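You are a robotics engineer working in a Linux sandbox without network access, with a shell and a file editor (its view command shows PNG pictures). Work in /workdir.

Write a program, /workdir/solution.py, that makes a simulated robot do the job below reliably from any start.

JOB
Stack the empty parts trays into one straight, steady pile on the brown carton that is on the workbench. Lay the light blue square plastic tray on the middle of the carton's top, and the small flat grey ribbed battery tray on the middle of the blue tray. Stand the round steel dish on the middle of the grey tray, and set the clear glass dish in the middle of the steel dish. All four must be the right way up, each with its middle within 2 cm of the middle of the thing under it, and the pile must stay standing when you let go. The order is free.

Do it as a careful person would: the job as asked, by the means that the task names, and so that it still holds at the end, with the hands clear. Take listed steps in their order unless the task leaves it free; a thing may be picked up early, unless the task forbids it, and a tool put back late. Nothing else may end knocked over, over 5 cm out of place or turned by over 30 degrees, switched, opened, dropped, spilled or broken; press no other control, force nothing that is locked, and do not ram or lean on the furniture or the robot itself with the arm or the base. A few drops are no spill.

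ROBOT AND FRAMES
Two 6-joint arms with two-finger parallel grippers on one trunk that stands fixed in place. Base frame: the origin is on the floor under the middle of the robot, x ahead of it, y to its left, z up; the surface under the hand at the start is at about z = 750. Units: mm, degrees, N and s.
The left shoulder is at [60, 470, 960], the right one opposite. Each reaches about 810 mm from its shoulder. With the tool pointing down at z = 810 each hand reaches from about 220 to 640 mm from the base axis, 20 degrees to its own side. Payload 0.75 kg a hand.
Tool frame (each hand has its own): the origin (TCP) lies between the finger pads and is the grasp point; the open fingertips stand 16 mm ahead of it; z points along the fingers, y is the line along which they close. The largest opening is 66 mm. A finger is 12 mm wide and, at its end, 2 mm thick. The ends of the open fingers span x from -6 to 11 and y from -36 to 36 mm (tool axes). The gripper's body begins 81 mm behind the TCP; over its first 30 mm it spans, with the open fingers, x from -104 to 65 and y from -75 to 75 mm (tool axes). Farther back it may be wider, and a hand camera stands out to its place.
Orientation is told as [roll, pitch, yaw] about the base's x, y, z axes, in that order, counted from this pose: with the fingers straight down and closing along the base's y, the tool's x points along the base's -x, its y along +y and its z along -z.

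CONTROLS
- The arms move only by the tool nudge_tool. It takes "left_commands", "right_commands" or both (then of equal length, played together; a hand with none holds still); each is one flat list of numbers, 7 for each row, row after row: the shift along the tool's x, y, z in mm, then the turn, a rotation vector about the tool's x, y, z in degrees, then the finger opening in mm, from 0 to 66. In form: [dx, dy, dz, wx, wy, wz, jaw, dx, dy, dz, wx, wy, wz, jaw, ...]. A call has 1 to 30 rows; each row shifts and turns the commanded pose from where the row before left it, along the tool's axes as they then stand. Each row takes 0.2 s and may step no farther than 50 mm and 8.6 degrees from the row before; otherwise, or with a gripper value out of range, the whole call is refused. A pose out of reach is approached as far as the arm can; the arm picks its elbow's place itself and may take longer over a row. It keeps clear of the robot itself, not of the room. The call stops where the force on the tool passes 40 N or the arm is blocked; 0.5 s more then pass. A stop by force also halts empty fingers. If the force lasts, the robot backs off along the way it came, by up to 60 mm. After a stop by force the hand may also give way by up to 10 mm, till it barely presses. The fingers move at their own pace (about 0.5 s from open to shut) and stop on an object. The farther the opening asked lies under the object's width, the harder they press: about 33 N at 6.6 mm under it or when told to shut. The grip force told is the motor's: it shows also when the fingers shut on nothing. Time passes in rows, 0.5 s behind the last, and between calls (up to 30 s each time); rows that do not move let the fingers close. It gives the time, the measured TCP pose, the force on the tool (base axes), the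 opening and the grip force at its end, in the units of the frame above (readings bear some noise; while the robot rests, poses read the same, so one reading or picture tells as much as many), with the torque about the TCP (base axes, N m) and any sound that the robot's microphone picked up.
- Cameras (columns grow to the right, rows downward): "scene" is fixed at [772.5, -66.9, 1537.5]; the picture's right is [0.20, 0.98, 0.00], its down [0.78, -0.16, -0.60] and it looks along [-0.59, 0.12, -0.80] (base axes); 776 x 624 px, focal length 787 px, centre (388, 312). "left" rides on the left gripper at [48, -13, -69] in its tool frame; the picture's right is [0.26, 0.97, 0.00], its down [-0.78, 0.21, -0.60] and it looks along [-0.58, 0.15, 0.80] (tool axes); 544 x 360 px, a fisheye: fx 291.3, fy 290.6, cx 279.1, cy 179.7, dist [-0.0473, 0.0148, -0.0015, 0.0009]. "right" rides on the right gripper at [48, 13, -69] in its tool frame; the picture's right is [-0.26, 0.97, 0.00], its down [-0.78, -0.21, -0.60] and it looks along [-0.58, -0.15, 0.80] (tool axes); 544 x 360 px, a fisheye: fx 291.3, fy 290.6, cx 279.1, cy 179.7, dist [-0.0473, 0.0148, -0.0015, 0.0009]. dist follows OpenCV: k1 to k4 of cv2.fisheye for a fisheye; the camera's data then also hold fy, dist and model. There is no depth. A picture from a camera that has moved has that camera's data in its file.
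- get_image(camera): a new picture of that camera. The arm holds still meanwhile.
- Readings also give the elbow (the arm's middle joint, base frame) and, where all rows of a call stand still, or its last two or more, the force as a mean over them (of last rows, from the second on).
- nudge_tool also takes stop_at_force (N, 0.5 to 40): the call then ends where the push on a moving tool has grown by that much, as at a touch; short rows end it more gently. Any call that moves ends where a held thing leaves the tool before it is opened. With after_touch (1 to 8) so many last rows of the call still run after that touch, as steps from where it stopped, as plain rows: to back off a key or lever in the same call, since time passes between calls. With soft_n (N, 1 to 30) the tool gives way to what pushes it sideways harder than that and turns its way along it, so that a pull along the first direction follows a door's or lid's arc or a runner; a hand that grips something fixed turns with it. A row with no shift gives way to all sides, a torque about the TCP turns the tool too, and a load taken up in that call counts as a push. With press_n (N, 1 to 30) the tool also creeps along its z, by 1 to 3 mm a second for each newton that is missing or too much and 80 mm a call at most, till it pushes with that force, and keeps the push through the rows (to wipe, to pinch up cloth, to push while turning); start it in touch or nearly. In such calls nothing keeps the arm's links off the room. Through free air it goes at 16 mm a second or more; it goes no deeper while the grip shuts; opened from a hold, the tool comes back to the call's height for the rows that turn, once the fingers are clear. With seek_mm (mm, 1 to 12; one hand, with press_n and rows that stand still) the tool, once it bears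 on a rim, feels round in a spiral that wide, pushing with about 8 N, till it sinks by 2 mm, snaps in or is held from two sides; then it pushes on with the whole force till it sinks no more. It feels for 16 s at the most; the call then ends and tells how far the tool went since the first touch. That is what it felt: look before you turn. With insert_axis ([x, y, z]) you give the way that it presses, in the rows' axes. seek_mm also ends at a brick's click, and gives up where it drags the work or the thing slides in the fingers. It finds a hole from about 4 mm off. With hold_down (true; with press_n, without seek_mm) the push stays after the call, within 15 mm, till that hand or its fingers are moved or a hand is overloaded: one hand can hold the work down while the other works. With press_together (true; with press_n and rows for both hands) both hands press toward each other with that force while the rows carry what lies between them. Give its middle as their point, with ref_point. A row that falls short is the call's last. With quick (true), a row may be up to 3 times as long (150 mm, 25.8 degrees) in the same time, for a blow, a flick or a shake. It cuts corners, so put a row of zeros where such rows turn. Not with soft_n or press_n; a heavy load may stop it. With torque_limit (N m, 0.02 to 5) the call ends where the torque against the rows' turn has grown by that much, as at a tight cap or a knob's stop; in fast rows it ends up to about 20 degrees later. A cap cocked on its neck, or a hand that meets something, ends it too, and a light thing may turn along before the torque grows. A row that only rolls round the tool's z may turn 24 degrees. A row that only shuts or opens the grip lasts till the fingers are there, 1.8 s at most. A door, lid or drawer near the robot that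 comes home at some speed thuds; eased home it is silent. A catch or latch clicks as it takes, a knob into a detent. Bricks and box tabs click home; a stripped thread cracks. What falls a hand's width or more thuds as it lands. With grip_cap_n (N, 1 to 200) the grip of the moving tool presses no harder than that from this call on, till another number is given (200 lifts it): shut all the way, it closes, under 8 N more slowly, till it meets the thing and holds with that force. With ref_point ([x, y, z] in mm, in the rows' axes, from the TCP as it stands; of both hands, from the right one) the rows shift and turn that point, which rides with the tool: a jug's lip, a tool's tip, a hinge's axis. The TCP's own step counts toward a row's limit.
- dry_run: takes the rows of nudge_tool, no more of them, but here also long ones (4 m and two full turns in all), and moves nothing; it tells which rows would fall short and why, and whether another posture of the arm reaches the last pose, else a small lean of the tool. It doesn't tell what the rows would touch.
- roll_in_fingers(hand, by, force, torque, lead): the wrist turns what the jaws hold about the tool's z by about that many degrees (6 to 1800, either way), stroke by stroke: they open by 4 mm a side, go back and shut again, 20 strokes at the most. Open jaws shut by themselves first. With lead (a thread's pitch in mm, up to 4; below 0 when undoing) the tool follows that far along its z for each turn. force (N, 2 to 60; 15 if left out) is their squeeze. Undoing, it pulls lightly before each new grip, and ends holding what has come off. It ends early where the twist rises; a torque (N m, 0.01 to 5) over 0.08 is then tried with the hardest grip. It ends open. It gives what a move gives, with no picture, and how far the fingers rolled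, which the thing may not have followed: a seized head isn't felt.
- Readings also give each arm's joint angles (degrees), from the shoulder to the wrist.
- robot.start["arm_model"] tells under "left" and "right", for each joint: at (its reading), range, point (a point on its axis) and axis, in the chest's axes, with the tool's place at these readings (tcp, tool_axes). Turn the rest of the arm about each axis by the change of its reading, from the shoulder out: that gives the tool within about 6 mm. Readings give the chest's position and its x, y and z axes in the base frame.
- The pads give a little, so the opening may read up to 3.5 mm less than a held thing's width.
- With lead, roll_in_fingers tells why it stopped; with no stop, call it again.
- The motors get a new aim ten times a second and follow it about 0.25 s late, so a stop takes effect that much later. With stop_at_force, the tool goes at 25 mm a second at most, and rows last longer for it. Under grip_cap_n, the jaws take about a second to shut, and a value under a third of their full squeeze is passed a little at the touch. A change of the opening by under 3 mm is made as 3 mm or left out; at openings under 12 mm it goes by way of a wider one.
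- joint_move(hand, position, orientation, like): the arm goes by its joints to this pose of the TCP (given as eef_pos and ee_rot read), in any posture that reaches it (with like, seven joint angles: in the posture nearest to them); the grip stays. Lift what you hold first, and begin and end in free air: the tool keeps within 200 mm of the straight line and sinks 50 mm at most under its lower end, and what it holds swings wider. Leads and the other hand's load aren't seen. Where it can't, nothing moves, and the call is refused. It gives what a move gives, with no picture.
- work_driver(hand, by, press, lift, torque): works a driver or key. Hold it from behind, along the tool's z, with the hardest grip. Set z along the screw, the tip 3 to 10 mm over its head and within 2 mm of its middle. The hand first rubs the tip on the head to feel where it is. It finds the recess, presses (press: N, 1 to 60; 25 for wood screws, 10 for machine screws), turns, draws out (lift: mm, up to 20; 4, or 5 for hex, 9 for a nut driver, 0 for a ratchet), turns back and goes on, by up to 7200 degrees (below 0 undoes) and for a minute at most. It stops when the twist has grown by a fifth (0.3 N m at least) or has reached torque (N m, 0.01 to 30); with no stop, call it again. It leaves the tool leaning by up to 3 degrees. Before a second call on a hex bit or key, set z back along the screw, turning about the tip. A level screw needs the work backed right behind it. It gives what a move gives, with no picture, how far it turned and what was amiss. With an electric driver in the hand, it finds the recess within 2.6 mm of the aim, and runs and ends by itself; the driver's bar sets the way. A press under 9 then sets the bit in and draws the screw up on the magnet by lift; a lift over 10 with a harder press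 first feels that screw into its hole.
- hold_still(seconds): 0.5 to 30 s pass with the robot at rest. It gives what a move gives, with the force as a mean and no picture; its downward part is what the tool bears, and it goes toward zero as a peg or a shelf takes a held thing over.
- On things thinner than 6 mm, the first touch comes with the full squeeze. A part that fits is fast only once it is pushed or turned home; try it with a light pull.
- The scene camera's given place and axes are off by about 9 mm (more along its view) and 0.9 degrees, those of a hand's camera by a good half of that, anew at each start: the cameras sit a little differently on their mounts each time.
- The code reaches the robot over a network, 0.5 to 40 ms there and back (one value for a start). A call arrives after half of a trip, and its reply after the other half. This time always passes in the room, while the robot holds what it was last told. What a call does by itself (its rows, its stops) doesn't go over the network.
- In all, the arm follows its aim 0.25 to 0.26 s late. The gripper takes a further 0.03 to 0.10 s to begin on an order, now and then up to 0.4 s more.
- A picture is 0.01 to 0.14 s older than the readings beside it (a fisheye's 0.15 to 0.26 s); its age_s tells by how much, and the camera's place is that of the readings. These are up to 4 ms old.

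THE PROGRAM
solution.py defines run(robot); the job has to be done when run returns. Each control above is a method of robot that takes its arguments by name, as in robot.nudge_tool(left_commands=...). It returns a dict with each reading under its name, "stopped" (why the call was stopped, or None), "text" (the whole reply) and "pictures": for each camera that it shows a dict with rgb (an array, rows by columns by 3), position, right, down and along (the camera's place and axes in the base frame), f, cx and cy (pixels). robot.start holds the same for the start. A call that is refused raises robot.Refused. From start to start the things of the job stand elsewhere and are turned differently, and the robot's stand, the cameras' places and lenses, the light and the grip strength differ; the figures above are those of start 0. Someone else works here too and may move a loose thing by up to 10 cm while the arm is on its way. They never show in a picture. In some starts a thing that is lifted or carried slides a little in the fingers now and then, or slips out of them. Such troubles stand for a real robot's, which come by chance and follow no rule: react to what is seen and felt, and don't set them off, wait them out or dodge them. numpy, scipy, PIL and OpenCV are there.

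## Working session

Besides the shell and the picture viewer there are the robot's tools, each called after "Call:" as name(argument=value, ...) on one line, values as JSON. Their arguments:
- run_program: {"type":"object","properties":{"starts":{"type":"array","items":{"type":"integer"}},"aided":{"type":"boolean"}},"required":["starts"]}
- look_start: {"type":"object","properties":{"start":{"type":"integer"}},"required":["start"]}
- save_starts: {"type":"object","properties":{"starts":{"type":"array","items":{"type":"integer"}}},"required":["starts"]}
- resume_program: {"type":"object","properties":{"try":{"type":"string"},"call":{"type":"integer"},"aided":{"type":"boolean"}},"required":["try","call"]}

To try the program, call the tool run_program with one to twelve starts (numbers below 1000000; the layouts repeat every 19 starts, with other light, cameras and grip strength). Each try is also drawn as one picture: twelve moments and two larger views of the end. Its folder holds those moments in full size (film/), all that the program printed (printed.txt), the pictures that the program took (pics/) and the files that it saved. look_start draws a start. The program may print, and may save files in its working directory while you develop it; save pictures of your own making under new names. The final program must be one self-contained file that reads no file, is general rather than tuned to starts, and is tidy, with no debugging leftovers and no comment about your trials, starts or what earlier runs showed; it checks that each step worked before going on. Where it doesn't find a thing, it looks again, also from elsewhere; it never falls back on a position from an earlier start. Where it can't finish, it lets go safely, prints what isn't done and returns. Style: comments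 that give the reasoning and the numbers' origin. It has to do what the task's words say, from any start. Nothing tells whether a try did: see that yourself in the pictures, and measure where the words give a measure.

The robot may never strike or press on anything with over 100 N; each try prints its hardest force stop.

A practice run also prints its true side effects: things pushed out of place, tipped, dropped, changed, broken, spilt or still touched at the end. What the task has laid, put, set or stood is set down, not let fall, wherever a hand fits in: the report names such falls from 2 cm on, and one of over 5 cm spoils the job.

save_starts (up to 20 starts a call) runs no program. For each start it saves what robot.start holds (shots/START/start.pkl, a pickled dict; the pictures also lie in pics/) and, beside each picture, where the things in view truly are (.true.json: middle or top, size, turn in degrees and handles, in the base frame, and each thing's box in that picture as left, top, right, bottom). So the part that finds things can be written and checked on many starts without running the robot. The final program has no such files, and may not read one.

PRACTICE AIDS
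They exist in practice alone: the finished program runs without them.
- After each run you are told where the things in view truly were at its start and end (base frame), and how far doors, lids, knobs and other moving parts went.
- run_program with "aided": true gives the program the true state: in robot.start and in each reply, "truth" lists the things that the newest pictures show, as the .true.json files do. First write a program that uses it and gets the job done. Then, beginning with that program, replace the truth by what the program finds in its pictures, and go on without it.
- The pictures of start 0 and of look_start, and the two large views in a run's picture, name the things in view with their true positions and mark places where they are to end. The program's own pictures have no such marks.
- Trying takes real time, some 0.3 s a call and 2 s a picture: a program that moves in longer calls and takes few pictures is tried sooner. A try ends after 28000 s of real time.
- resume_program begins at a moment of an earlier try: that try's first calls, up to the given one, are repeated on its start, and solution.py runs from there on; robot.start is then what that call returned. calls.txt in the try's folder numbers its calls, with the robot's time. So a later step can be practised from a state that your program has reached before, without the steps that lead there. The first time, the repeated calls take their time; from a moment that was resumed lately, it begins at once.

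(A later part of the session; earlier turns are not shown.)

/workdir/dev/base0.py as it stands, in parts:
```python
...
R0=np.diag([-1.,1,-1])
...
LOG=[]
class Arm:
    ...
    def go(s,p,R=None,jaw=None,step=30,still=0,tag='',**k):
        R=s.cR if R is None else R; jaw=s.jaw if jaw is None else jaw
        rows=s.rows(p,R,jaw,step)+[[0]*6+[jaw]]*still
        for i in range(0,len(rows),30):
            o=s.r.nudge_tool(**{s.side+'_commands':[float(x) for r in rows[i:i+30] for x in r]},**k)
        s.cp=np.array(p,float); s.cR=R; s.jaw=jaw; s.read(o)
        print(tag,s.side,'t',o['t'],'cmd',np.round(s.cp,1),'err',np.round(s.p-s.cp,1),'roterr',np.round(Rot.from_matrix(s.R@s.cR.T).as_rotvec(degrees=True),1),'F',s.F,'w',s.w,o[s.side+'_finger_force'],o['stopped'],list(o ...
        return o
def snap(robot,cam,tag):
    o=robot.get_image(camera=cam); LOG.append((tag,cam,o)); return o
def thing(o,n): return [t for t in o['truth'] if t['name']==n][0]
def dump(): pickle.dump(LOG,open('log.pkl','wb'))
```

```bash
cd /workdir; ls -R runs/002_start6 | head -80; head -c 5000 runs/002_start6/printed.txt; cat runs/002_start6/calls.txt | cut -c1-200 | head -30
```

```text
runs/002_start6:
calls.txt
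film
film.png
log.pkl
pics
printed.txt
solution.py

runs/002_start6/film:
00_0s.png
01_5s.png
02_11s.png
03_14s.png
04_20s.png
05_23s.png
06_34s.png
07_34s.png
08_39s.png
09_44s.png
10_44s.png
11_46s.png

runs/002_start6/pics:
000_left.json
000_left.png
000_right.json
000_right.png
000_scene.json
000_scene.png
009_left.json
009_left.png
012_left.json
012_left.png
014_left.json
014_left.png
017_left.json
017_left.png
019_left.json
019_left.png
021_left.json
021_left.png
022_scene.json
022_scene.png
026_left.json
026_left.png
028_left.json
028_left.png
031_left.json
031_left.png
033_left.json
033_left.png
035_left.json
035_left.png
036_scene.json
036_scene.png
042_right.json
042_right.png
044_right.json
044_right.png
046_right.json
046_right.png
048_right.json
048_right.png
051_right.json
051_right.png
052_scene.json
052_scene.png
057_right.json
057_right.png
059_right.json
059_right.png
061_right.json
061_right.png
063_right.json
063_right.png
066_right.json
066_right.png
067_scene.json
067_scene.png
/workdir/runs/002_start6
<class 'list'> [{'name': 'board holder', 'centre': [500.0, 320.0, 797.0], 'size': [104.0, 90.0, 14.0], 'yaw': 180.0, 'tilt': 0, 'foot_top_z': [790.0, 804.0]}, {'name': 'sensor board carton', 'centre': [416.0, 77.0, 775.0], 'size': [110.0, 150.0, 50.0], 'yaw': -131.0, 'tilt': 0, 'foot_top_z': [750.0, 800.0]}, {'nam
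 left t 1.2 cmd [ 412.6  240.5 1018.8] err [-0.4  0.1  0.2] roterr [ 0.   0.1 -0. ] F [-6.3  4.4 -4. ] w 66.1 0.1 None 
t: 1.2
left_eef_pos: [412.2, 240.6, 1019.0]
left_ee_rot: [0.3, 0.8, -0.1]
left_ft_force: [-6.3, 4.4, -4.0]
left_mean force: [-6.39, 3.69, -4.11]
left_moment: [-0.1, -0.34, 0.03]
left_width: 66.1
left_finger_force: 0.1
left_joint angles: [33.0, 12.6, 0.0, 81.3, 0.2, 86.9, 32.9]
left_elbow: [164.1, 402.9, 1240.1]
right_eef_pos: [402.6, -111.2, 952.3]
right_ee_rot: [-0.6, 0.5, 0.0]
right_ft_force: [2.1, 2.0, 1.4]
right_mean force: [1.58, 1.23, 0.93]
right_moment: [-0.13, 0.16, 0.01]
right_width: 66.1
right_finger_force: 0.0
right_joint angles: [46.3, 29.9, 0.0, 67.4, 0.0, 83.5, 46.3]
right_elbow: [199.0, -324.0, 1190.0]
left joints allow a turn about the tool's z of: [200.0, -140.0]
chest position: [-0.0, -0.1, 959.8]
chest axes: [[1.0, 0.0, 0.0], [0.0, 1.0, 0.0], [0.0, 0.0, 1.0]]
dict_keys(['stopped', 'text', 't', 'left_eef_pos', 'left_ee_rot', 'left_ft_force', 'left_mean force', 'left_moment', 'left_width', 'left_finger_force', 'left_joint angles', 'left_elbow', 'right_eef_pos', 'right_ee_rot', 'right_ft_force', 'right_mean force', 'right_moment', 'right_width', 'right_finger_force', 'right_joint angles', 'right_elbow', "left joints allow a turn about the tool's z of", 'chest position', 'chest axes', 'truth', 'pictures'])
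 left t 2.4 cmd [ 412.6  240.5 1018.8] err [-0.4  0.1  0.3] roterr [ 0.   0.1 -0. ] F [-6.1  2.9 -4. ] w 66.1 0.0 None 
 left t 3.3 cmd [412.6 240.5 968.8] err [ 0.4 -0.6  8.8] roterr [-0.5 -0.7  0. ] F [ 2.6 -1.9  5.8] w 66.1 0.1 None 
 left t 4.3 cmd [412.6 240.5 968.8] err [ 0.3 -0.4  7.5] roterr [-0.5 -0.8  0. ] F [ 3.1 -1.9  6.4] w 66.1 0.0 None 
 left t 5.2 cmd [ 412.6  240.5 1018.8] err [-1.5  0.5 -9.4] roterr [ 0.5  0.9 -0. ] F [-4.9  4.1 -8.8] w 66.1 0.1 None 
 left t 6.0 cmd [ 412.6  240.5 1019.8] err [-0.9  0.5 -8.6] roterr [ 0.5  0.8 -0. ] F [-6.8  4.3 -9.3] w 66.1 0.0 None 
 left t 6.7 cmd [ 412.6  240.5 1020.8] err [-1.2  0.7 -9.2] roterr [ 0.6  0.9 -0. ] F [-3.6  3.1 -8.3] w 66.1 0.0 None 
taken
dict_keys(['stopped', 'text', 'taken', 'truth', 'pictures'])
board holder left t 8.3 cmd [480. 320. 950.] err [-0.7 -1.4  7.8] roterr [-0.5 -0.6 -0. ] F [ 3.1 -1.4  7.5] w 66.1 0.0 None 
board holder left t 9.1 cmd [480. 320. 924.] err [ 0.8 -1.5  8. ] roterr [-0.5 -0.7  0.1] F [ 3.5 -1.6  6.3] w 66.1 0.0 None 
board holder left t 10.1 cmd [480. 320. 874.] err [ 1.5 -1.5  8.7] roterr [-0.5 -0.7  0.2] F [ 3.6 -0.8  5.1] w 66.1 0.1 None 
board holder left t 10.9 cmd [480. 320. 844.] err [ 2.4 -1.8  9.1] roterr [-0.5 -0.7  0.2] F [ 4.  -1.5  6.7] w 66.1 0.1 None 
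 left t 12.5 cmd [480. 320. 844.] err [ 1.6 -1.9  6.7] roterr [-0.5 -0.5  0.2] F [-5.8  1.9  2.9] w 20.5 0.0 None 
 left t 14.1 cmd [480. 320. 844.] err [ 1.5 -1.6  5.5] roterr [-0.4 -0.7  0.2] F [ 5.6 -1.1  4.4] w 0.0 19.1 None 
 left t 15.5 cmd [480. 320. 950.] err [ -3.4   0.  -14.8] roterr [0.4 1.8 0.2] F [-2.   1.  -9.1] w 65.7 0.1 None 
glass dish left t 17.1 cmd [358. 317. 950.] err [ 3.  -0.6 -3.8] roterr [0.2 0.7 0.3] F [14.9 -6.   1.7] w 65.7 0.1 None 
glass dish left t 18.0 cmd [358. 317. 902.] err [ 3.1 -0.9  8.3] roterr [-0.6 -0.9  0.3] F [ 2.3 -1.6  7.2] w 65.7 0.0 None 
glass dish left t 19.0 cmd [358. 317. 852.] err [ 3.7 -1.4  7.5] roterr [-0.6 -0.9  0.3] F [ 2.6 -2.3  5.8] w 65.7 0.0 None 
glass dish left t 19.8 cmd [358. 317. 822.] err [ 3.9 -1.1  8.3] roterr [-0.6 -1.   0.3] F [ 3.8 -0.6  5.7] w 65.7 0.0 None 
 left t 21.6 cmd [358. 317. 822.] err [ 2.9 -1.   6. ] roterr [-0.5 -0.7  0.2] F [ 0.5 -0.1  5.2] w 19.8 0.0 None 
 left t 23.2 cmd [358. 317. 822.] err [ 2.8 -1.2  5.7] roterr [-0.6 -0.7  0.2] F [ 2.3 -1.7  5.2] w 0.0 18.8 None 
 left t 24.9 cmd [358. 317. 950.] err [-3.   1.5 -9.1] roterr [0.3 1.2 0.1] F [-0.8 -0.9 -9. ] w 66.1 0.1 None 
 left t 26.1 cmd [330. 400. 950.] err [ 1.7 -3.2 -0.9] roterr [ 0.1  0.6 -0. ] F [14.5 -4.8  1.1] w 66.1 0.0 None 
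battery tray right t 27.5 cmd [494. -69. 950.] err [-17.3  -6.2   5.5] roterr [ 0.2 -0.2  0.2] F [-8.3 -7.8 -0.2] w 66.1 0.0 None 
battery tray right t 28.9 cmd [494. -69. 878.] err [-19.1  -7.9 -15.5] roterr [-1.4  1.4  0.2] F [24.2 23.1 -0.3] w 66.1 0.0 None 
battery tray right t 29.9 cmd [494. -69. 828.] err [-17.3  -6.7   3.3] roterr [-0.2  0.1  0.3] F [8.  8.6 3.6] w 66.1 0.1 None 
battery tray right t 30.6 cmd [494. -69. 798.] err [-15.2  -5.2  10.1] roterr [ 0.3 -0.3  0.3] F [2.6 4.9 5. ] w 66.1 0.0 None 
 right t 32.4 cmd [494. -69. 798.] err [-15.8  -6.1   6. ] roterr [ 0.3 -0.3  0.1] F [3.9 3.6 3.1] w 20.1 0.1 None 
 right t 34.0 cmd [494. -69. 798.] err [-15.7  -6.5   5.5] roterr [ 0.2 -0.3  1 1.2 s nudge_tool
2 2.4 s nudge_tool
3 3.3 s nudge_tool
4 4.3 s nudge_tool
5 5.2 s nudge_tool
6 6.0 s nudge_tool
7 6.7 s nudge_tool
8 6.8 s get_image
9 8.3 s nudge_tool
10 9.1 s nudge_tool
11 9.1 s get_image
12 10.1 s nudge_tool
13 10.1 s get_image
14 10.9 s nudge_tool
15 10.9 s get_image
16 12.5 s nudge_tool
17 12.5 s get_image
18 14.1 s nudge_tool
19 14.1 s get_image
20 14.2 s get_image
21 15.5 s nudge_tool
22 17.1 s nudge_tool
23 18.0 s nudge_tool
24 18.1 s get_image
25 19.0 s nudge_tool
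26 19.1 s get_image
27 19.8 s nudge_tool
28 19.9 s get_image
29 21.6 s nudge_tool
30 21.7 s get_image
```

View /workdir/runs/002_start6/film.png

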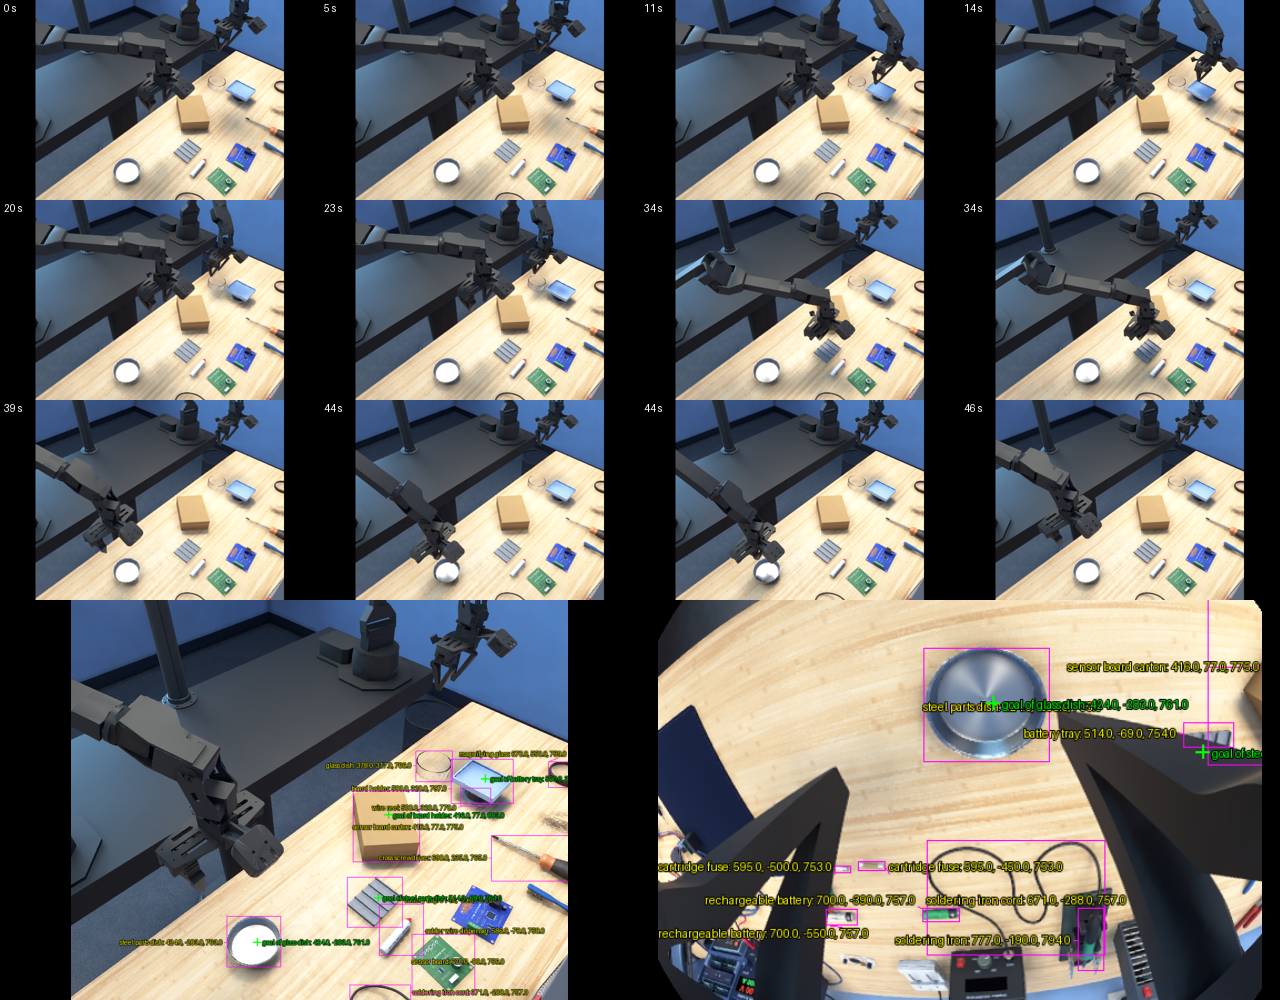

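```bash
cd /workdir; cat > dev/mont.py <<'E'
import sys,cv2,numpy as np
out,cols,sc=sys.argv[1],int(sys.argv[2]),float(sys.argv[3])
ims=[cv2.imread(f) for f in sys.argv[4:]]
h=max(i.shape[0] for i in ims); w=max(i.shape[1] for i in ims)
ims=[cv2.putText(cv2.copyMakeBorder(i,0,h-i.shape[0],0,w-i.shape[1],0),f.split('/')[-1][:-4],(3,h-6),0,0.5,(0,255,0),1) for i,f in zip(ims,sys.argv[4:])]
while len(ims)%cols: ims.append(np.zeros_like(ims[0]))
m=np.vstack([np.hstack(ims[i:i+cols]) for i in range(0,len(ims),cols)])
cv2.imwrite(out,cv2.resize(m,None,fx=sc,fy=sc,interpolation=cv2.INTER_CUBIC if sc>1 else cv2.INTER_AREA))
E
P=runs/002_start6/pics; python3 dev/mont.py pics/a.png 3 1 $P/0{12,17,21,26,31,35}_left.png $P/0{42,46,51,57,61,66}_right.png
```

```text
(no output)
```

View /workdir/pics/a.png

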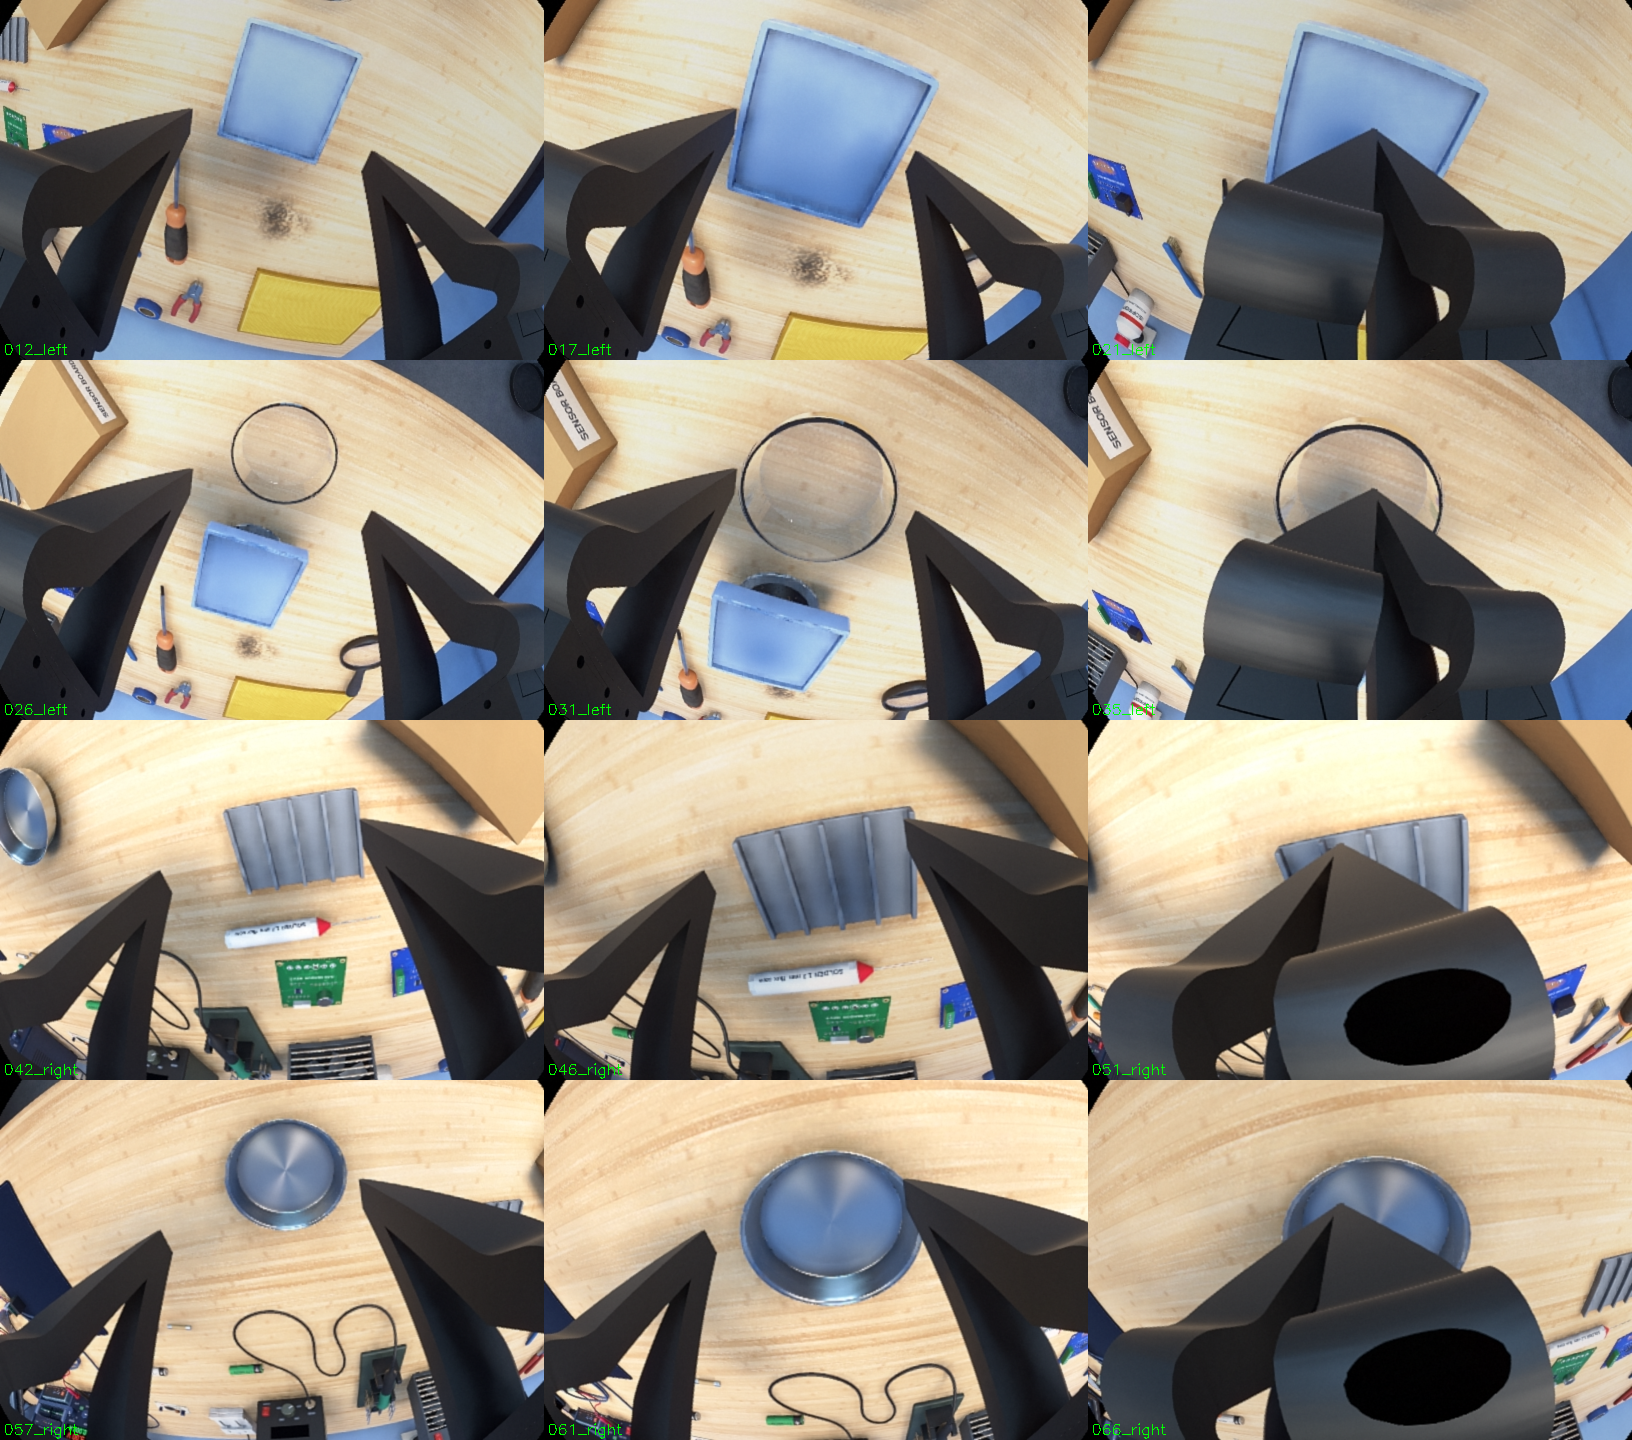

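```bash
cd /workdir; cat > dev/zoom.py <<'E'
import sys,cv2,numpy as np
# zoom.py out cols scale file:x0,y0,x1,y1 ...
out,cols,sc=sys.argv[1],int(sys.argv[2]),float(sys.argv[3])
ims=[]
for a in sys.argv[4:]:
    f,b=a.split(':'); b=[int(x) for x in b.split(',')]
    i=cv2.imread(f)[b[1]:b[3],b[0]:b[2]]
    ims.append(cv2.resize(i,None,fx=sc,fy=sc,interpolation=cv2.INTER_CUBIC))
h=max(i.shape[0] for i in ims); w=max(i.shape[1] for i in ims)
ims=[cv2.copyMakeBorder(i,0,h-i.shape[0],0,w-i.shape[1],0) for i in ims]
while len(ims)%cols: ims.append(np.zeros_like(ims[0]))
cv2.imwrite(out,np.vstack([np.hstack(ims[i:i+cols]) for i in range(0,len(ims),cols)]))
E
P=runs/002_start6/pics; python3 dev/zoom.py pics/a.png 2 3 $P/017_left.png:160,10,410,240 $P/031_left.png:160,40,410,270 $P/046_right.png:140,40,390,270 $P/061_right.png:140,40,390,270
```

```text
(no output)
```

View /workdir/pics/a.png

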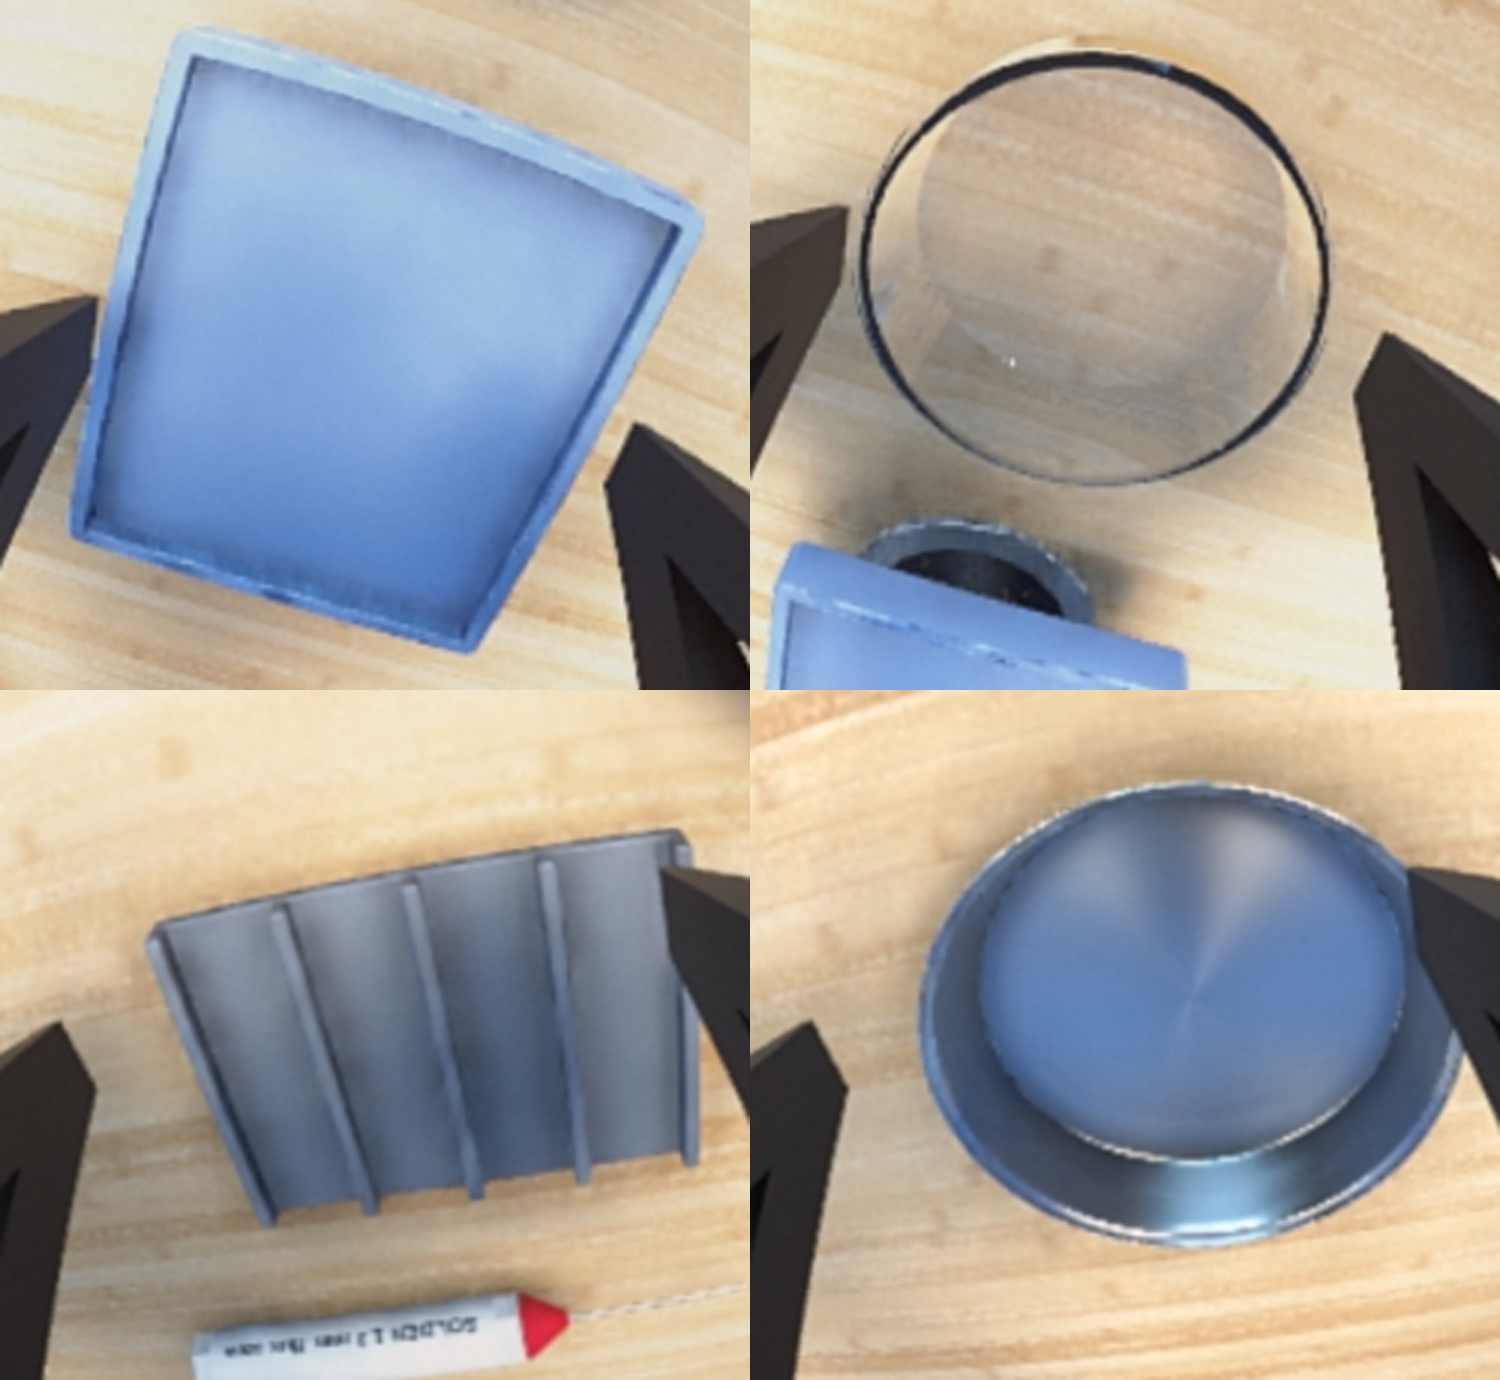

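```bash
cd /workdir; cat dev/base0.py > solution.py; cat >> solution.py <<'E'
def tool(yaw,lean,roll=0): return Rot.from_euler('ZYX',[yaw,-lean,roll],degrees=True).as_matrix()@R0
def run(robot):
    L=Arm(robot,'left'); R=Arm(robot,'right')
    LOG.append(('start',None,robot.start))
    g=lambda n: np.array(thing(robot.start,n)['centre'])
    c=g('sensor board carton')
    rng=np.random.default_rng(1)
    def shot(A,tag):
        o=snap(robot,A.side,tag); o['read']={k:v for k,v in A.o.items() if k not in('pictures','truth')}; o['cmd']=(A.cp.copy(),A.cR.copy())
    for A,B,sg in ((L,R,1),(R,L,-1)):
        B.go([300,-sg*420,980],tool(0,0))
        S=np.array([60,sg*470,960.])
        az=np.degrees(np.arctan2(*(c-S)[[1,0]]))
        n=0
        while n<16:
            yaw=az+rng.uniform(-50,50); lean=rng.uniform(0,35); Rm=tool(yaw,lean)
            h=rng.uniform(50,130)
            p=np.array([c[0],c[1],800])-Rm[:,2]*h/np.cos(np.radians(lean))+[*rng.uniform(-20,20,2),0]-Rm[:,0]*rng.uniform(0,40)
            if np.linalg.norm(p-200*Rm[:,2]-S)>580 or p[2]<865: continue
            A.go(p,Rm,still=2); shot(A,'survey'); n+=1
        for d in ([0,0,25],[0,0,-25],[0,15,0],[0,-15,0],[-15,0,0],[15,0,0]):
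            A.go(A.cp+d,still=2); shot(A,'step')
        for n in (('board holder','glass dish') if sg>0 else ('battery tray','steel parts dish')):
            q=g(n); A.go([A.cp[0],A.cp[1],930])
            for lean in (0,25):
                Rm=tool(0,lean); p=q-Rm[:,2]*100
                if np.linalg.norm(p-200*Rm[:,2]-S)>585: continue
                A.go(p,Rm,still=2); shot(A,n)
        A.go([400,sg*420,900],tool(0,0))
        for j in (66,56,46,36,26,16,8,4,0):
            A.go(A.cp,jaw=j,still=4); shot(A,f'jaw')
        A.go(A.cp,jaw=66)
    dump()
E
```

```text
(no output)
```

Call:
run_program(starts=[0,7,14], aided=true)

```text
start 0: the program ran to its end; ended at 149 s after 150 calls; force stops 0; side effects: none; picture: runs/003_start0/film.png
truly, at the start (base frame, mm): board holder middle [400.0, 270.0, 797.0], turned 180.0 degrees; sensor board carton middle [420.0, 50.0, 775.0], turned 180.0 degrees; battery tray middle [298.0, -72.0, 754.0], turned 180.0 degrees; steel parts dish middle [381.0, -229.0, 763.0], turned 95.0 degrees; glass dish middle [296.0, 124.0, 766.0], turned 165.0 degrees; wire reel middle [400.0, 270.0, 770.0], turned 180.0 degrees; solder wire dispenser middle [486.0, -128.0, 758.0], turned 2.0 degrees; sensor board middle [570.0, -130.0, 756.0], turned -96.0 degrees; cross screwdriver middle [590.0, 185.0, 765.0], turned -175.0 degrees; controller board middle [570.0, 0.0, 758.0], turned -83.0 degrees; fume extractor switch middle [703.0, -163.0, 883.0], turned to -12.0 degrees (shut -12.0, open 12.0); soldering iron middle [677.0, -240.0, 794.0], turned -90.0 degrees; soldering iron cord middle [571.0, -338.0, 757.0]; antistatic brush middle [672.0, 110.0, 756.0], turned -172.0 degrees; extractor rotor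 middle [728.0, -120.0, 815.0], turned to 0.0 degrees (shut 0.0, open 360.0); fume extractor middle [735.0, -120.0, 824.0], turned -90.0 degrees
truly, at the end (base frame, mm): board holder middle [400.0, 270.0, 797.0], turned 180.0 degrees; sensor board carton middle [420.0, 50.0, 775.0], turned 180.0 degrees; battery tray middle [298.0, -72.0, 754.0], turned 180.0 degrees; steel parts dish middle [381.0, -229.0, 763.0], turned 95.0 degrees; glass dish middle [296.0, 124.0, 766.0], turned 165.0 degrees; cartridge fuse middle [495.0, -500.0, 753.0], turned -11.0 degrees; soldering iron cord middle [571.0, -338.0, 757.0]; rechargeable battery middle [600.0, -440.0, 757.0], turned 180.0 degrees; wire reel middle [400.0, 270.0, 770.0], turned 180.0 degrees; rechargeable battery middle [600.0, -600.0, 757.0], turned 180.0 degrees; rechargeable battery middle [580.0, -630.0, 757.0], turned 180.0 degrees; solder wire dispenser middle [486.0, -128.0, 758.0], turned 2.0 degrees; temperature knob middle [712.0, -398.0, 782.0], turned to 0.0 degrees (shut 0.0, open 240.0); soldering station switch middle [718.0, -438.0, 779.0], turned to -12.0 degrees (shut -12.0, open 12.0); leather desk pad middle [374.0, -738.0, 751.0], turned -179.0 degrees; sensor board middle [570.0, -130.0, 756.0], turned -96.0 degrees
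truly, parts that move: fume extractor switch turns from -12 (shut) to 12 (open) degrees: -12 at the start, -12 to -12 on the way, -12 at the end; extractor rotor turns from 0 (shut) to 360 (open) degrees: 0 at the start, 0 to 0 on the way, 0 at the end; temperature knob turns from 0 (shut) to 240 (open) degrees: 0 at the start, 0 to 0 on the way, 0 at the end; soldering station switch turns from -12 (shut) to 12 (open) degrees: -12 at the start, -12 to -12 on the way, -12 at the end
2.4 -0.3  2.9] roterr [ 0.1 -0.3  0.1] F [-13.3 -25.6  -2.4] w 66.1 0.2 None 
 right t 117.7 cmd [406.1  31.4 882. ] err [ -1.5  -0.8 -21.2] roterr [-1.8  0.9  0.2] F [15.5 27.4 -1.5] w 66.1 0.1 None 
 right t 118.8 cmd [391.1  31.4 882. ] err [  1.3  -2.7 -20.9] roterr [-1.8  0.9 -0.1] F [15.9 26.2 -1.9] w 66.1 0.1 None 
 right t 120.0 cmd [406.1  31.4 882. ] err [0.5 1.1 2. ] roterr [-0.  -0.4 -0.1] F [-13.7 -21.4  -2.7] w 66.1 0.1 None 
 right t 120.9 cmd [406.1  31.4 930. ] err [  0.5  -1.9 -14.6] roterr [-1.4  0.5 -0.1] F [-4.8 -6.7 -6.1] w 66.1 0.0 None 
 right t 123.0 cmd [298. -72. 854.] err [  2.9  -1.3 -10.2] roterr [-1.1  0.4  0.4] F [ 7.8 14.1 -5.5] w 66.1 0.1 None 
 right t 124.8 cmd [255.7 -72.  844.6] err [ 3.1 -2.9 -8.8] roterr [-1.5 -0.  -0.2] F [ 4.3 15.4 -5.2] w 66.1 0.0 None 
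 right t 125.9 cmd [255.7 -72.  930. ] err [  0.8  -5.1 -11.6] roterr [-1.7 -0.  -0.1] F [ 0.7  0.8 -8.1] w 66.1 0.0 None 
 right t 128.4 cmd [ 381. -229.  863.] err [-0.3 -0.4  2.3] roterr [ 0.6 -0.4  0. ] F [-11.4  -7.8   0.9] w 66.1 0.0 None 
 right t 130.2 cmd [ 338.7 -229.   853.6] err [ 0.4 -1.1 -3.2] roterr [-0.7  0.5 -0.3] F [ 9.3 10.7 -4.8] w 66.1 0.0 None 
 right t 132.1 cmd [ 400. -420.  900.] err [-3.1  1.4  2.1] roterr [ 0.9 -0.6  0.1] F [-11.9  -1.   -1.8] w 66.1 0.1 None 
 right t 133.6 cmd [ 400. -420.  900.] err [-2.4  0.7  2.8] roterr [ 1.  -0.5  0. ] F [-10.7  -0.2  -1. ] w 66.1 0.0 None 
 right t 135.4 cmd [ 400. -420.  900.] err [-2.1  0.6  2.9] roterr [ 1.  -0.5  0. ] F [-9.  -1.8 -0.6] w 56.0 0.0 None 
 right t 136.9 cmd [ 400. -420.  900.] err [-1.9  0.6  3. ] roterr [ 0.9 -0.6  0. ] F [-9.1 -2.3 -0.6] w 46.1 0.1 None 
 right t 138.6 cmd [ 400. -420.  900.] err [-1.5  0.6  3.2] roterr [ 0.9 -0.6  0. ] F [-9.1 -0.7  0. ] w 36.0 0.0 None 
 right t 140.4 cmd [ 400. -420.  900.] err [-1.4  1.   3.3] roterr [ 1.  -0.6  0. ] F [-8.3  0.   0.5] w 25.9 0.1 None 
 right t 142.1 cmd [ 400. -420.  900.] err [-1.3  0.8  3.2] roterr [ 0.9 -0.6  0.1] F [-3.8  0.1  1.1] w 16.0 0.1 None 
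 right t 143.8 cmd [ 400. -420.  900.] err [-1.3  0.7  3.1] roterr [ 0.9 -0.6  0.1] F [-3.6 -0.9  1.9] w 7.9 0.1 None 
 right t 145.4 cmd [ 400. -420.  900.] err [-1.3  0.8  3.1] roterr [ 0.9 -0.5  0.2] F [-3.3 -1.6  1.2] w 4.0 0.1 None 
 right t 147.1 cmd [ 400. -420.  900.] err [-1.3  0.6  3. ] roterr [ 0.9 -0.5  0.2] F [-3.1 -0.9  1.2] w 0.0 26.1 None 
 right t 148.7 cmd [ 400. -420.  900.] err [-1.3  1.   3. ] roterr [ 1.  -0.5  0. ] F [-8.5 -0.5  0.9] w 65.9 0.1 None

start 7: the program ran to its end; ended at 151 s after 150 calls; force stops 0; side effects: none; picture: runs/003_start7/film.png
truly, at the start (base frame, mm): board holder middle [450.0, 320.0, 797.0], turned -180.0 degrees; sensor board carton middle [424.0, 33.0, 775.0], turned 2.0 degrees; battery tray middle [477.0, -158.0, 754.0], turned -180.0 degrees; steel parts dish middle [301.0, -91.0, 763.0], turned -86.0 degrees; glass dish middle [323.0, 282.0, 766.0], turned -69.0 degrees; wire reel middle [450.0, 320.0, 770.0], turned 180.0 degrees; solder wire dispenser middle [536.0, -77.0, 758.0], turned 2.0 degrees; sensor board middle [620.0, -80.0, 756.0], turned -96.0 degrees; cross screwdriver middle [640.0, 235.0, 765.0], turned -175.0 degrees; controller board middle [620.0, 50.0, 758.0], turned -83.0 degrees; fume extractor switch middle [753.0, -113.0, 883.0], turned to -12.0 degrees (shut -12.0, open 12.0); antistatic brush middle [722.0, 160.0, 756.0], turned -172.0 degrees; soldering iron cord middle [621.0, -288.0, 757.0]; soldering iron middle [728.0, -189.0, 794.0], turned -90.0 degrees; magnifying glass middle [620.0, 550.0, 759.0], turned -160.0 degrees
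truly, at the end (base frame, mm): board holder middle [450.0, 320.0, 797.0], turned -180.0 degrees; sensor board carton middle [471.0, 114.0, 775.0], turned -3.0 degrees; battery tray middle [477.0, -158.0, 754.0], turned -180.0 degrees; steel parts dish middle [301.0, -91.0, 763.0], turned -86.0 degrees; glass dish middle [323.0, 282.0, 766.0], turned -69.0 degrees; cartridge fuse middle [545.0, -450.0, 753.0], turned -11.0 degrees; cartridge fuse middle [545.0, -500.0, 753.0], turned -11.0 degrees; usb stick middle [589.0, -541.0, 754.0], turned -110.0 degrees; wire reel middle [450.0, 320.0, 770.0], turned 180.0 degrees; rechargeable battery middle [650.0, -390.0, 757.0], turned -180.0 degrees; soldering iron cord middle [621.0, -288.0, 757.0]; leather desk pad middle [425.0, -688.0, 751.0], turned -179.0 degrees; rechargeable battery middle [630.0, -580.0, 757.0], turned -180.0 degrees; rechargeable battery middle [650.0, -550.0, 757.0], turned -180.0 degrees; debug adapter middle [466.0, -762.0, 766.0], turned -180.0 degrees; solder wire dispenser middle [536.0, -77.0, 758.0], turned 2.0 degrees
truly, parts that move: fume extractor switch turns from -12 (shut) to 12 (open) degrees: -12 at the start, -12 to -12 on the way, -12 at the end; extractor rotor turns from 0 (shut) to 360 (open) degrees: 0 at the start, 0 to 0 on the way, 0 at the end; temperature knob turns from 0 (shut) to 240 (open) degrees: 0 at the start, 0 to 0 on the way, 0 at the end; ribbon cable turns from 0 (shut) to 80 (open) degrees: -0 at the start, -0 to -0 on the way, -0 at the end; ribbon cable turns from 0 (shut) to 80 (open) degrees: 0 at the start, 0 to 0 on the way, 0 at the end; ribbon cable turns from 0 (shut) to 80 (open) degrees: 0 at the start, 0 to 0 on the way, 0 at the end
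7] roterr [ 0.2 -0.2 -0. ] F [-15.8 -29.4  -3.5] w 66.0 0.1 None 
 right t 119.5 cmd [407.5  24.5 880.5] err [ -1.9   0.5 -18.5] roterr [-1.6  1.  -0.1] F [16.9 30.6 -1.2] w 66.0 0.1 None 
 right t 120.7 cmd [392.5  24.5 880.5] err [ -0.3  -2.  -18.2] roterr [-1.5  0.8 -0.2] F [16.7 27.6 -2.3] w 66.0 0.0 None 
 right t 121.8 cmd [407.5  24.5 880.5] err [-3.5 -1.4 -5.8] roterr [-0.5  0.1 -0.1] F [-11.  -17.5  -4.2] w 66.0 0.0 None 
 right t 122.8 cmd [407.5  24.5 930. ] err [ -2.7  -0.8 -19. ] roterr [-1.4  0.7 -0.1] F [-6.  -6.5 -8.6] w 66.0 0.1 None 
 right t 125.1 cmd [ 477. -158.  854.] err [-1.6  1.3 -7.3] roterr [ 0.1  0.6 -0.2] F [14.8 11.8  0.1] w 66.0 0.0 None 
 right t 126.9 cmd [ 434.7 -158.   844.6] err [ -0.8  -1.3 -10.5] roterr [-0.7  1.1 -0.3] F [13.1 13.  -6. ] w 66.0 0.0 None 
 right t 128.0 cmd [ 434.7 -158.   930. ] err [ -1.7  -2.1 -14.2] roterr [-1.   1.3  0. ] F [-1.7 -1.5 -9.6] w 66.0 0.0 None 
 right t 130.2 cmd [301. -91. 863.] err [ 1.3 -1.2  3.5] roterr [ 0.4 -0.4 -0.4] F [ -9.2 -15.9  -0.7] w 66.0 0.1 None 
 right t 131.9 cmd [258.7 -91.  853.6] err [ 1.9 -0.9 -6.6] roterr [-1.   0.1 -0.3] F [ 5.1 16.3 -5.5] w 66.0 0.0 None 
 right t 135.1 cmd [ 400. -420.  900.] err [-6.7  2.  -1.2] roterr [ 1.  -0.4  0.1] F [-14.4  -1.6  -2.7] w 66.0 0.1 None 
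 right t 136.6 cmd [ 400. -420.  900.] err [-6.1  1.4 -0.7] roterr [ 1.1 -0.4  0. ] F [-13.6   0.1  -1.6] w 66.0 0.2 None 
 right t 138.4 cmd [ 400. -420.  900.] err [-6.   1.5 -0.5] roterr [ 1.3 -0.1  0. ] F [-13.   -1.2  -1. ] w 56.0 0.1 None 
 right t 139.9 cmd [ 400. -420.  900.] err [-5.6  1.5 -0.3] roterr [ 1.3 -0.1  0. ] F [-11.1  -0.8  -1.5] w 46.0 0.1 None 
 right t 141.7 cmd [ 400. -420.  900.] err [-5.2  1.3 -0.1] roterr [ 1.3 -0.2  0. ] F [-7.2  0.2 -0.5] w 36.0 0.0 None 
 right t 143.4 cmd [ 400. -420.  900.] err [-5.   1.2  0. ] roterr [ 1.3 -0.2  0. ] F [-6.6  0.   0.7] w 26.0 0.1 None 
 right t 145.2 cmd [ 400. -420.  900.] err [-4.7  1.2  0. ] roterr [ 1.3 -0.2  0. ] F [-6.5 -0.3  1.4] w 16.0 0.0 None 
 right t 146.9 cmd [ 400. -420.  900.] err [-4.8  1.2  0.1] roterr [ 1.3 -0.2  0. ] F [-3.3 -0.3  1.9] w 8.1 0.1 None 
 right t 148.5 cmd [ 400. -420.  900.] err [-4.8  1.1  0. ] roterr [ 1.3 -0.2  0. ] F [-3.4 -0.3  2. ] w 4.0 0.1 None 
 right t 150.1 cmd [ 400. -420.  900.] err [-4.7  1.1  0. ] roterr [ 1.3 -0.2  0. ] F [-3.9 -0.1  1.6] w 0.0 22.0 None 
 right t 151.2 cmd [ 400. -420.  900.] err [-4.6  1.1 -0.1] roterr [ 1.3 -0.2  0. ] F [-3.2 -0.4  1.7] w 65.8 0.0 None

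start 14: the program ran to its end; ended at 147 s after 150 calls; force stops 0; side effects: none; picture: runs/003_start14/film.png
truly, at the start (base frame, mm): board holder middle [450.0, 270.0, 797.0], turned 180.0 degrees; sensor board carton middle [436.0, 83.0, 775.0], turned 176.0 degrees; battery tray middle [361.0, -81.0, 754.0], turned 180.0 degrees; steel parts dish middle [459.0, -323.0, 763.0], turned 33.0 degrees; glass dish middle [301.0, 45.0, 766.0], turned 87.0 degrees; wire reel middle [450.0, 270.0, 770.0], turned 180.0 degrees; cross screwdriver middle [640.0, 185.0, 765.0], turned -175.0 degrees; solder wire dispenser middle [536.0, -128.0, 758.0], turned 2.0 degrees; controller board middle [620.0, 0.0, 758.0], turned -83.0 degrees; antistatic brush middle [722.0, 110.0, 756.0], turned -172.0 degrees; sensor board middle [620.0, -130.0, 756.0], turned -96.0 degrees; magnifying glass middle [620.0, 500.0, 759.0], turned -160.0 degrees
truly, at the end (base frame, mm): board holder middle [450.0, 270.0, 797.0], turned 180.0 degrees; sensor board carton middle [436.0, 83.0, 775.0], turned 176.0 degrees; battery tray middle [361.0, -81.0, 754.0], turned 180.0 degrees; steel parts dish middle [459.0, -323.0, 763.0], turned 33.0 degrees; glass dish middle [301.0, 45.0, 766.0], turned 87.0 degrees; cartridge fuse middle [545.0, -500.0, 753.0], turned -11.0 degrees; soldering iron cord middle [621.0, -338.0, 757.0]; rechargeable battery middle [650.0, -440.0, 757.0], turned 180.0 degrees; wire reel middle [450.0, 270.0, 770.0], turned 180.0 degrees; solder wire dispenser middle [536.0, -128.0, 758.0], turned 2.0 degrees; rechargeable battery middle [650.0, -600.0, 757.0], turned 180.0 degrees; leather desk pad middle [424.0, -738.0, 751.0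], turned -179.0 degrees; soldering iron middle [727.0, -240.0, 794.0], turned -90.0 degrees; magnifying glass middle [620.0, 500.0, 759.0], turned -160.0 degrees; temperature knob middle [762.0, -398.0, 782.0], turned to 0.0 degrees (shut 0.0, open 240.0); soldering station switch middle [768.0, -438.0, 779.0], turned to -12.0 degrees (shut -12.0, open 12.0)
truly, parts that move: fume extractor switch turns from -12 (shut) to 12 (open) degrees: -12 at the start, -12 to -12 on the way, -12 at the end; extractor rotor turns from 0 (shut) to 360 (open) degrees: 0 at the start, 0 to 0 on the way, 0 at the end; temperature knob turns from 0 (shut) to 240 (open) degrees: 0 at the start, 0 to 0 on the way, 0 at the end; soldering station switch turns from -12 (shut) to 12 (open) degrees: -12 at the start, -12 to -12 on the way, -12 at the end
cmd [407.8  72.6 939.5] err [ 2.1 -2.5  4.2] roterr [ 0.1  0.  -0.3] F [-16.1 -23.5  -4.5] w 66.0 0.0 None 
 right t 115.1 cmd [407.8  57.6 939.5] err [  0.3  -0.6 -18.5] roterr [-1.6  1.1 -0.2] F [16.7 25.3  1. ] w 66.0 0.1 None 
 right t 116.3 cmd [392.8  57.6 939.5] err [  2.2  -1.8 -18.7] roterr [-1.6  1.2 -0.2] F [17.1 23.1  1.2] w 66.0 0.0 None 
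 right t 117.5 cmd [407.8  57.6 939.5] err [ 0.2 -0.8  1. ] roterr [-0.2  0.1 -0.4] F [-15. -19.  -4.] w 66.0 0.0 None 
 right t 118.3 cmd [407.8  57.6 930. ] err [1.7 1.1 8.5] roterr [ 0.4 -0.2 -0.2] F [2.1 5.5 5.9] w 66.0 0.1 None 
 right t 121.5 cmd [361. -81. 854.] err [ -0.3   2.3 -11.3] roterr [-0.8  0.4  0. ] F [11.8 15.6 -5.6] w 66.0 0.2 None 
 right t 123.2 cmd [318.7 -81.  844.6] err [ 1.5 -0.4 -9.8] roterr [-1.1  0.3 -0.3] F [ 7.2 14.8 -4.9] w 66.0 0.0 None 
 right t 124.5 cmd [318.7 -81.  930. ] err [  0.1  -1.9 -12.4] roterr [-1.5  0.2 -0.3] F [ 0.  -1.9 -7.6] w 66.0 0.1 None 
 right t 127.4 cmd [ 459. -323.  863.] err [-3.4  2.2  2. ] roterr [ 0.6 -0.3 -0.1] F [-14.7  -4.8  -0.5] w 66.0 0.1 None 
 right t 129.2 cmd [ 416.7 -323.   853.6] err [-0.5  0.9 -6.4] roterr [ 0.1  1.  -0.5] F [11.7  5.4 -4.2] w 66.0 0.2 None 
 right t 130.6 cmd [ 400. -420.  900.] err [-3.1  2.9 -5.1] roterr [0.8 0.5 0.1] F [-6.3 -0.9 -4.6] w 66.0 0.0 None 
 right t 132.2 cmd [ 400. -420.  900.] err [-2.8  2.2 -4. ] roterr [ 1.   0.6 -0. ] F [-5.5  0.6 -4. ] w 66.0 0.0 None 
 right t 134.0 cmd [ 400. -420.  900.] err [-2.6  2.2 -3.7] roterr [ 1.   0.6 -0. ] F [-2.4 -0.7 -2.5] w 56.0 0.0 None 
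 right t 135.8 cmd [ 400. -420.  900.] err [-2.3  2.3 -3.5] roterr [ 1.   0.5 -0. ] F [-1.4 -0.3 -2.9] w 46.0 0.0 None 
 right t 137.6 cmd [ 400. -420.  900.] err [-2.1  2.3 -3.3] roterr [ 1.   0.5 -0. ] F [-1.1 -0.1 -2.5] w 36.0 0.2 None 
 right t 139.2 cmd [ 400. -420.  900.] err [-1.9  2.3 -3.2] roterr [ 1.   0.4 -0. ] F [-1.   0.1 -1.1] w 26.0 0.1 None 
 right t 141.0 cmd [ 400. -420.  900.] err [-1.5  2.3 -2.8] roterr [ 1.   0.4 -0. ] F [-0.3 -0.2 -0.5] w 16.0 0.0 None 
 right t 142.6 cmd [ 400. -420.  900.] err [-1.3  2.3 -2.7] roterr [ 1.   0.4 -0. ] F [-0.4 -0.6 -0.5] w 8.0 0.1 None 
 right t 144.2 cmd [ 400. -420.  900.] err [-1.4  2.3 -2.7] roterr [ 1.   0.3 -0. ] F [4.8 0.2 0.9] w 4.0 0.0 None 
 right t 145.8 cmd [ 400. -420.  900.] err [-1.3  2.3 -2.7] roterr [ 1.   0.3 -0. ] F [2.9 0.5 0.3] w 0.0 17.8 None 
 right t 147.0 cmd [ 400. -420.  900.] err [-1.4  2.3 -2.7] roterr [1.  0.3 0.1] F [6.6 0.7 0.5] w 66.0 0.1 None
```

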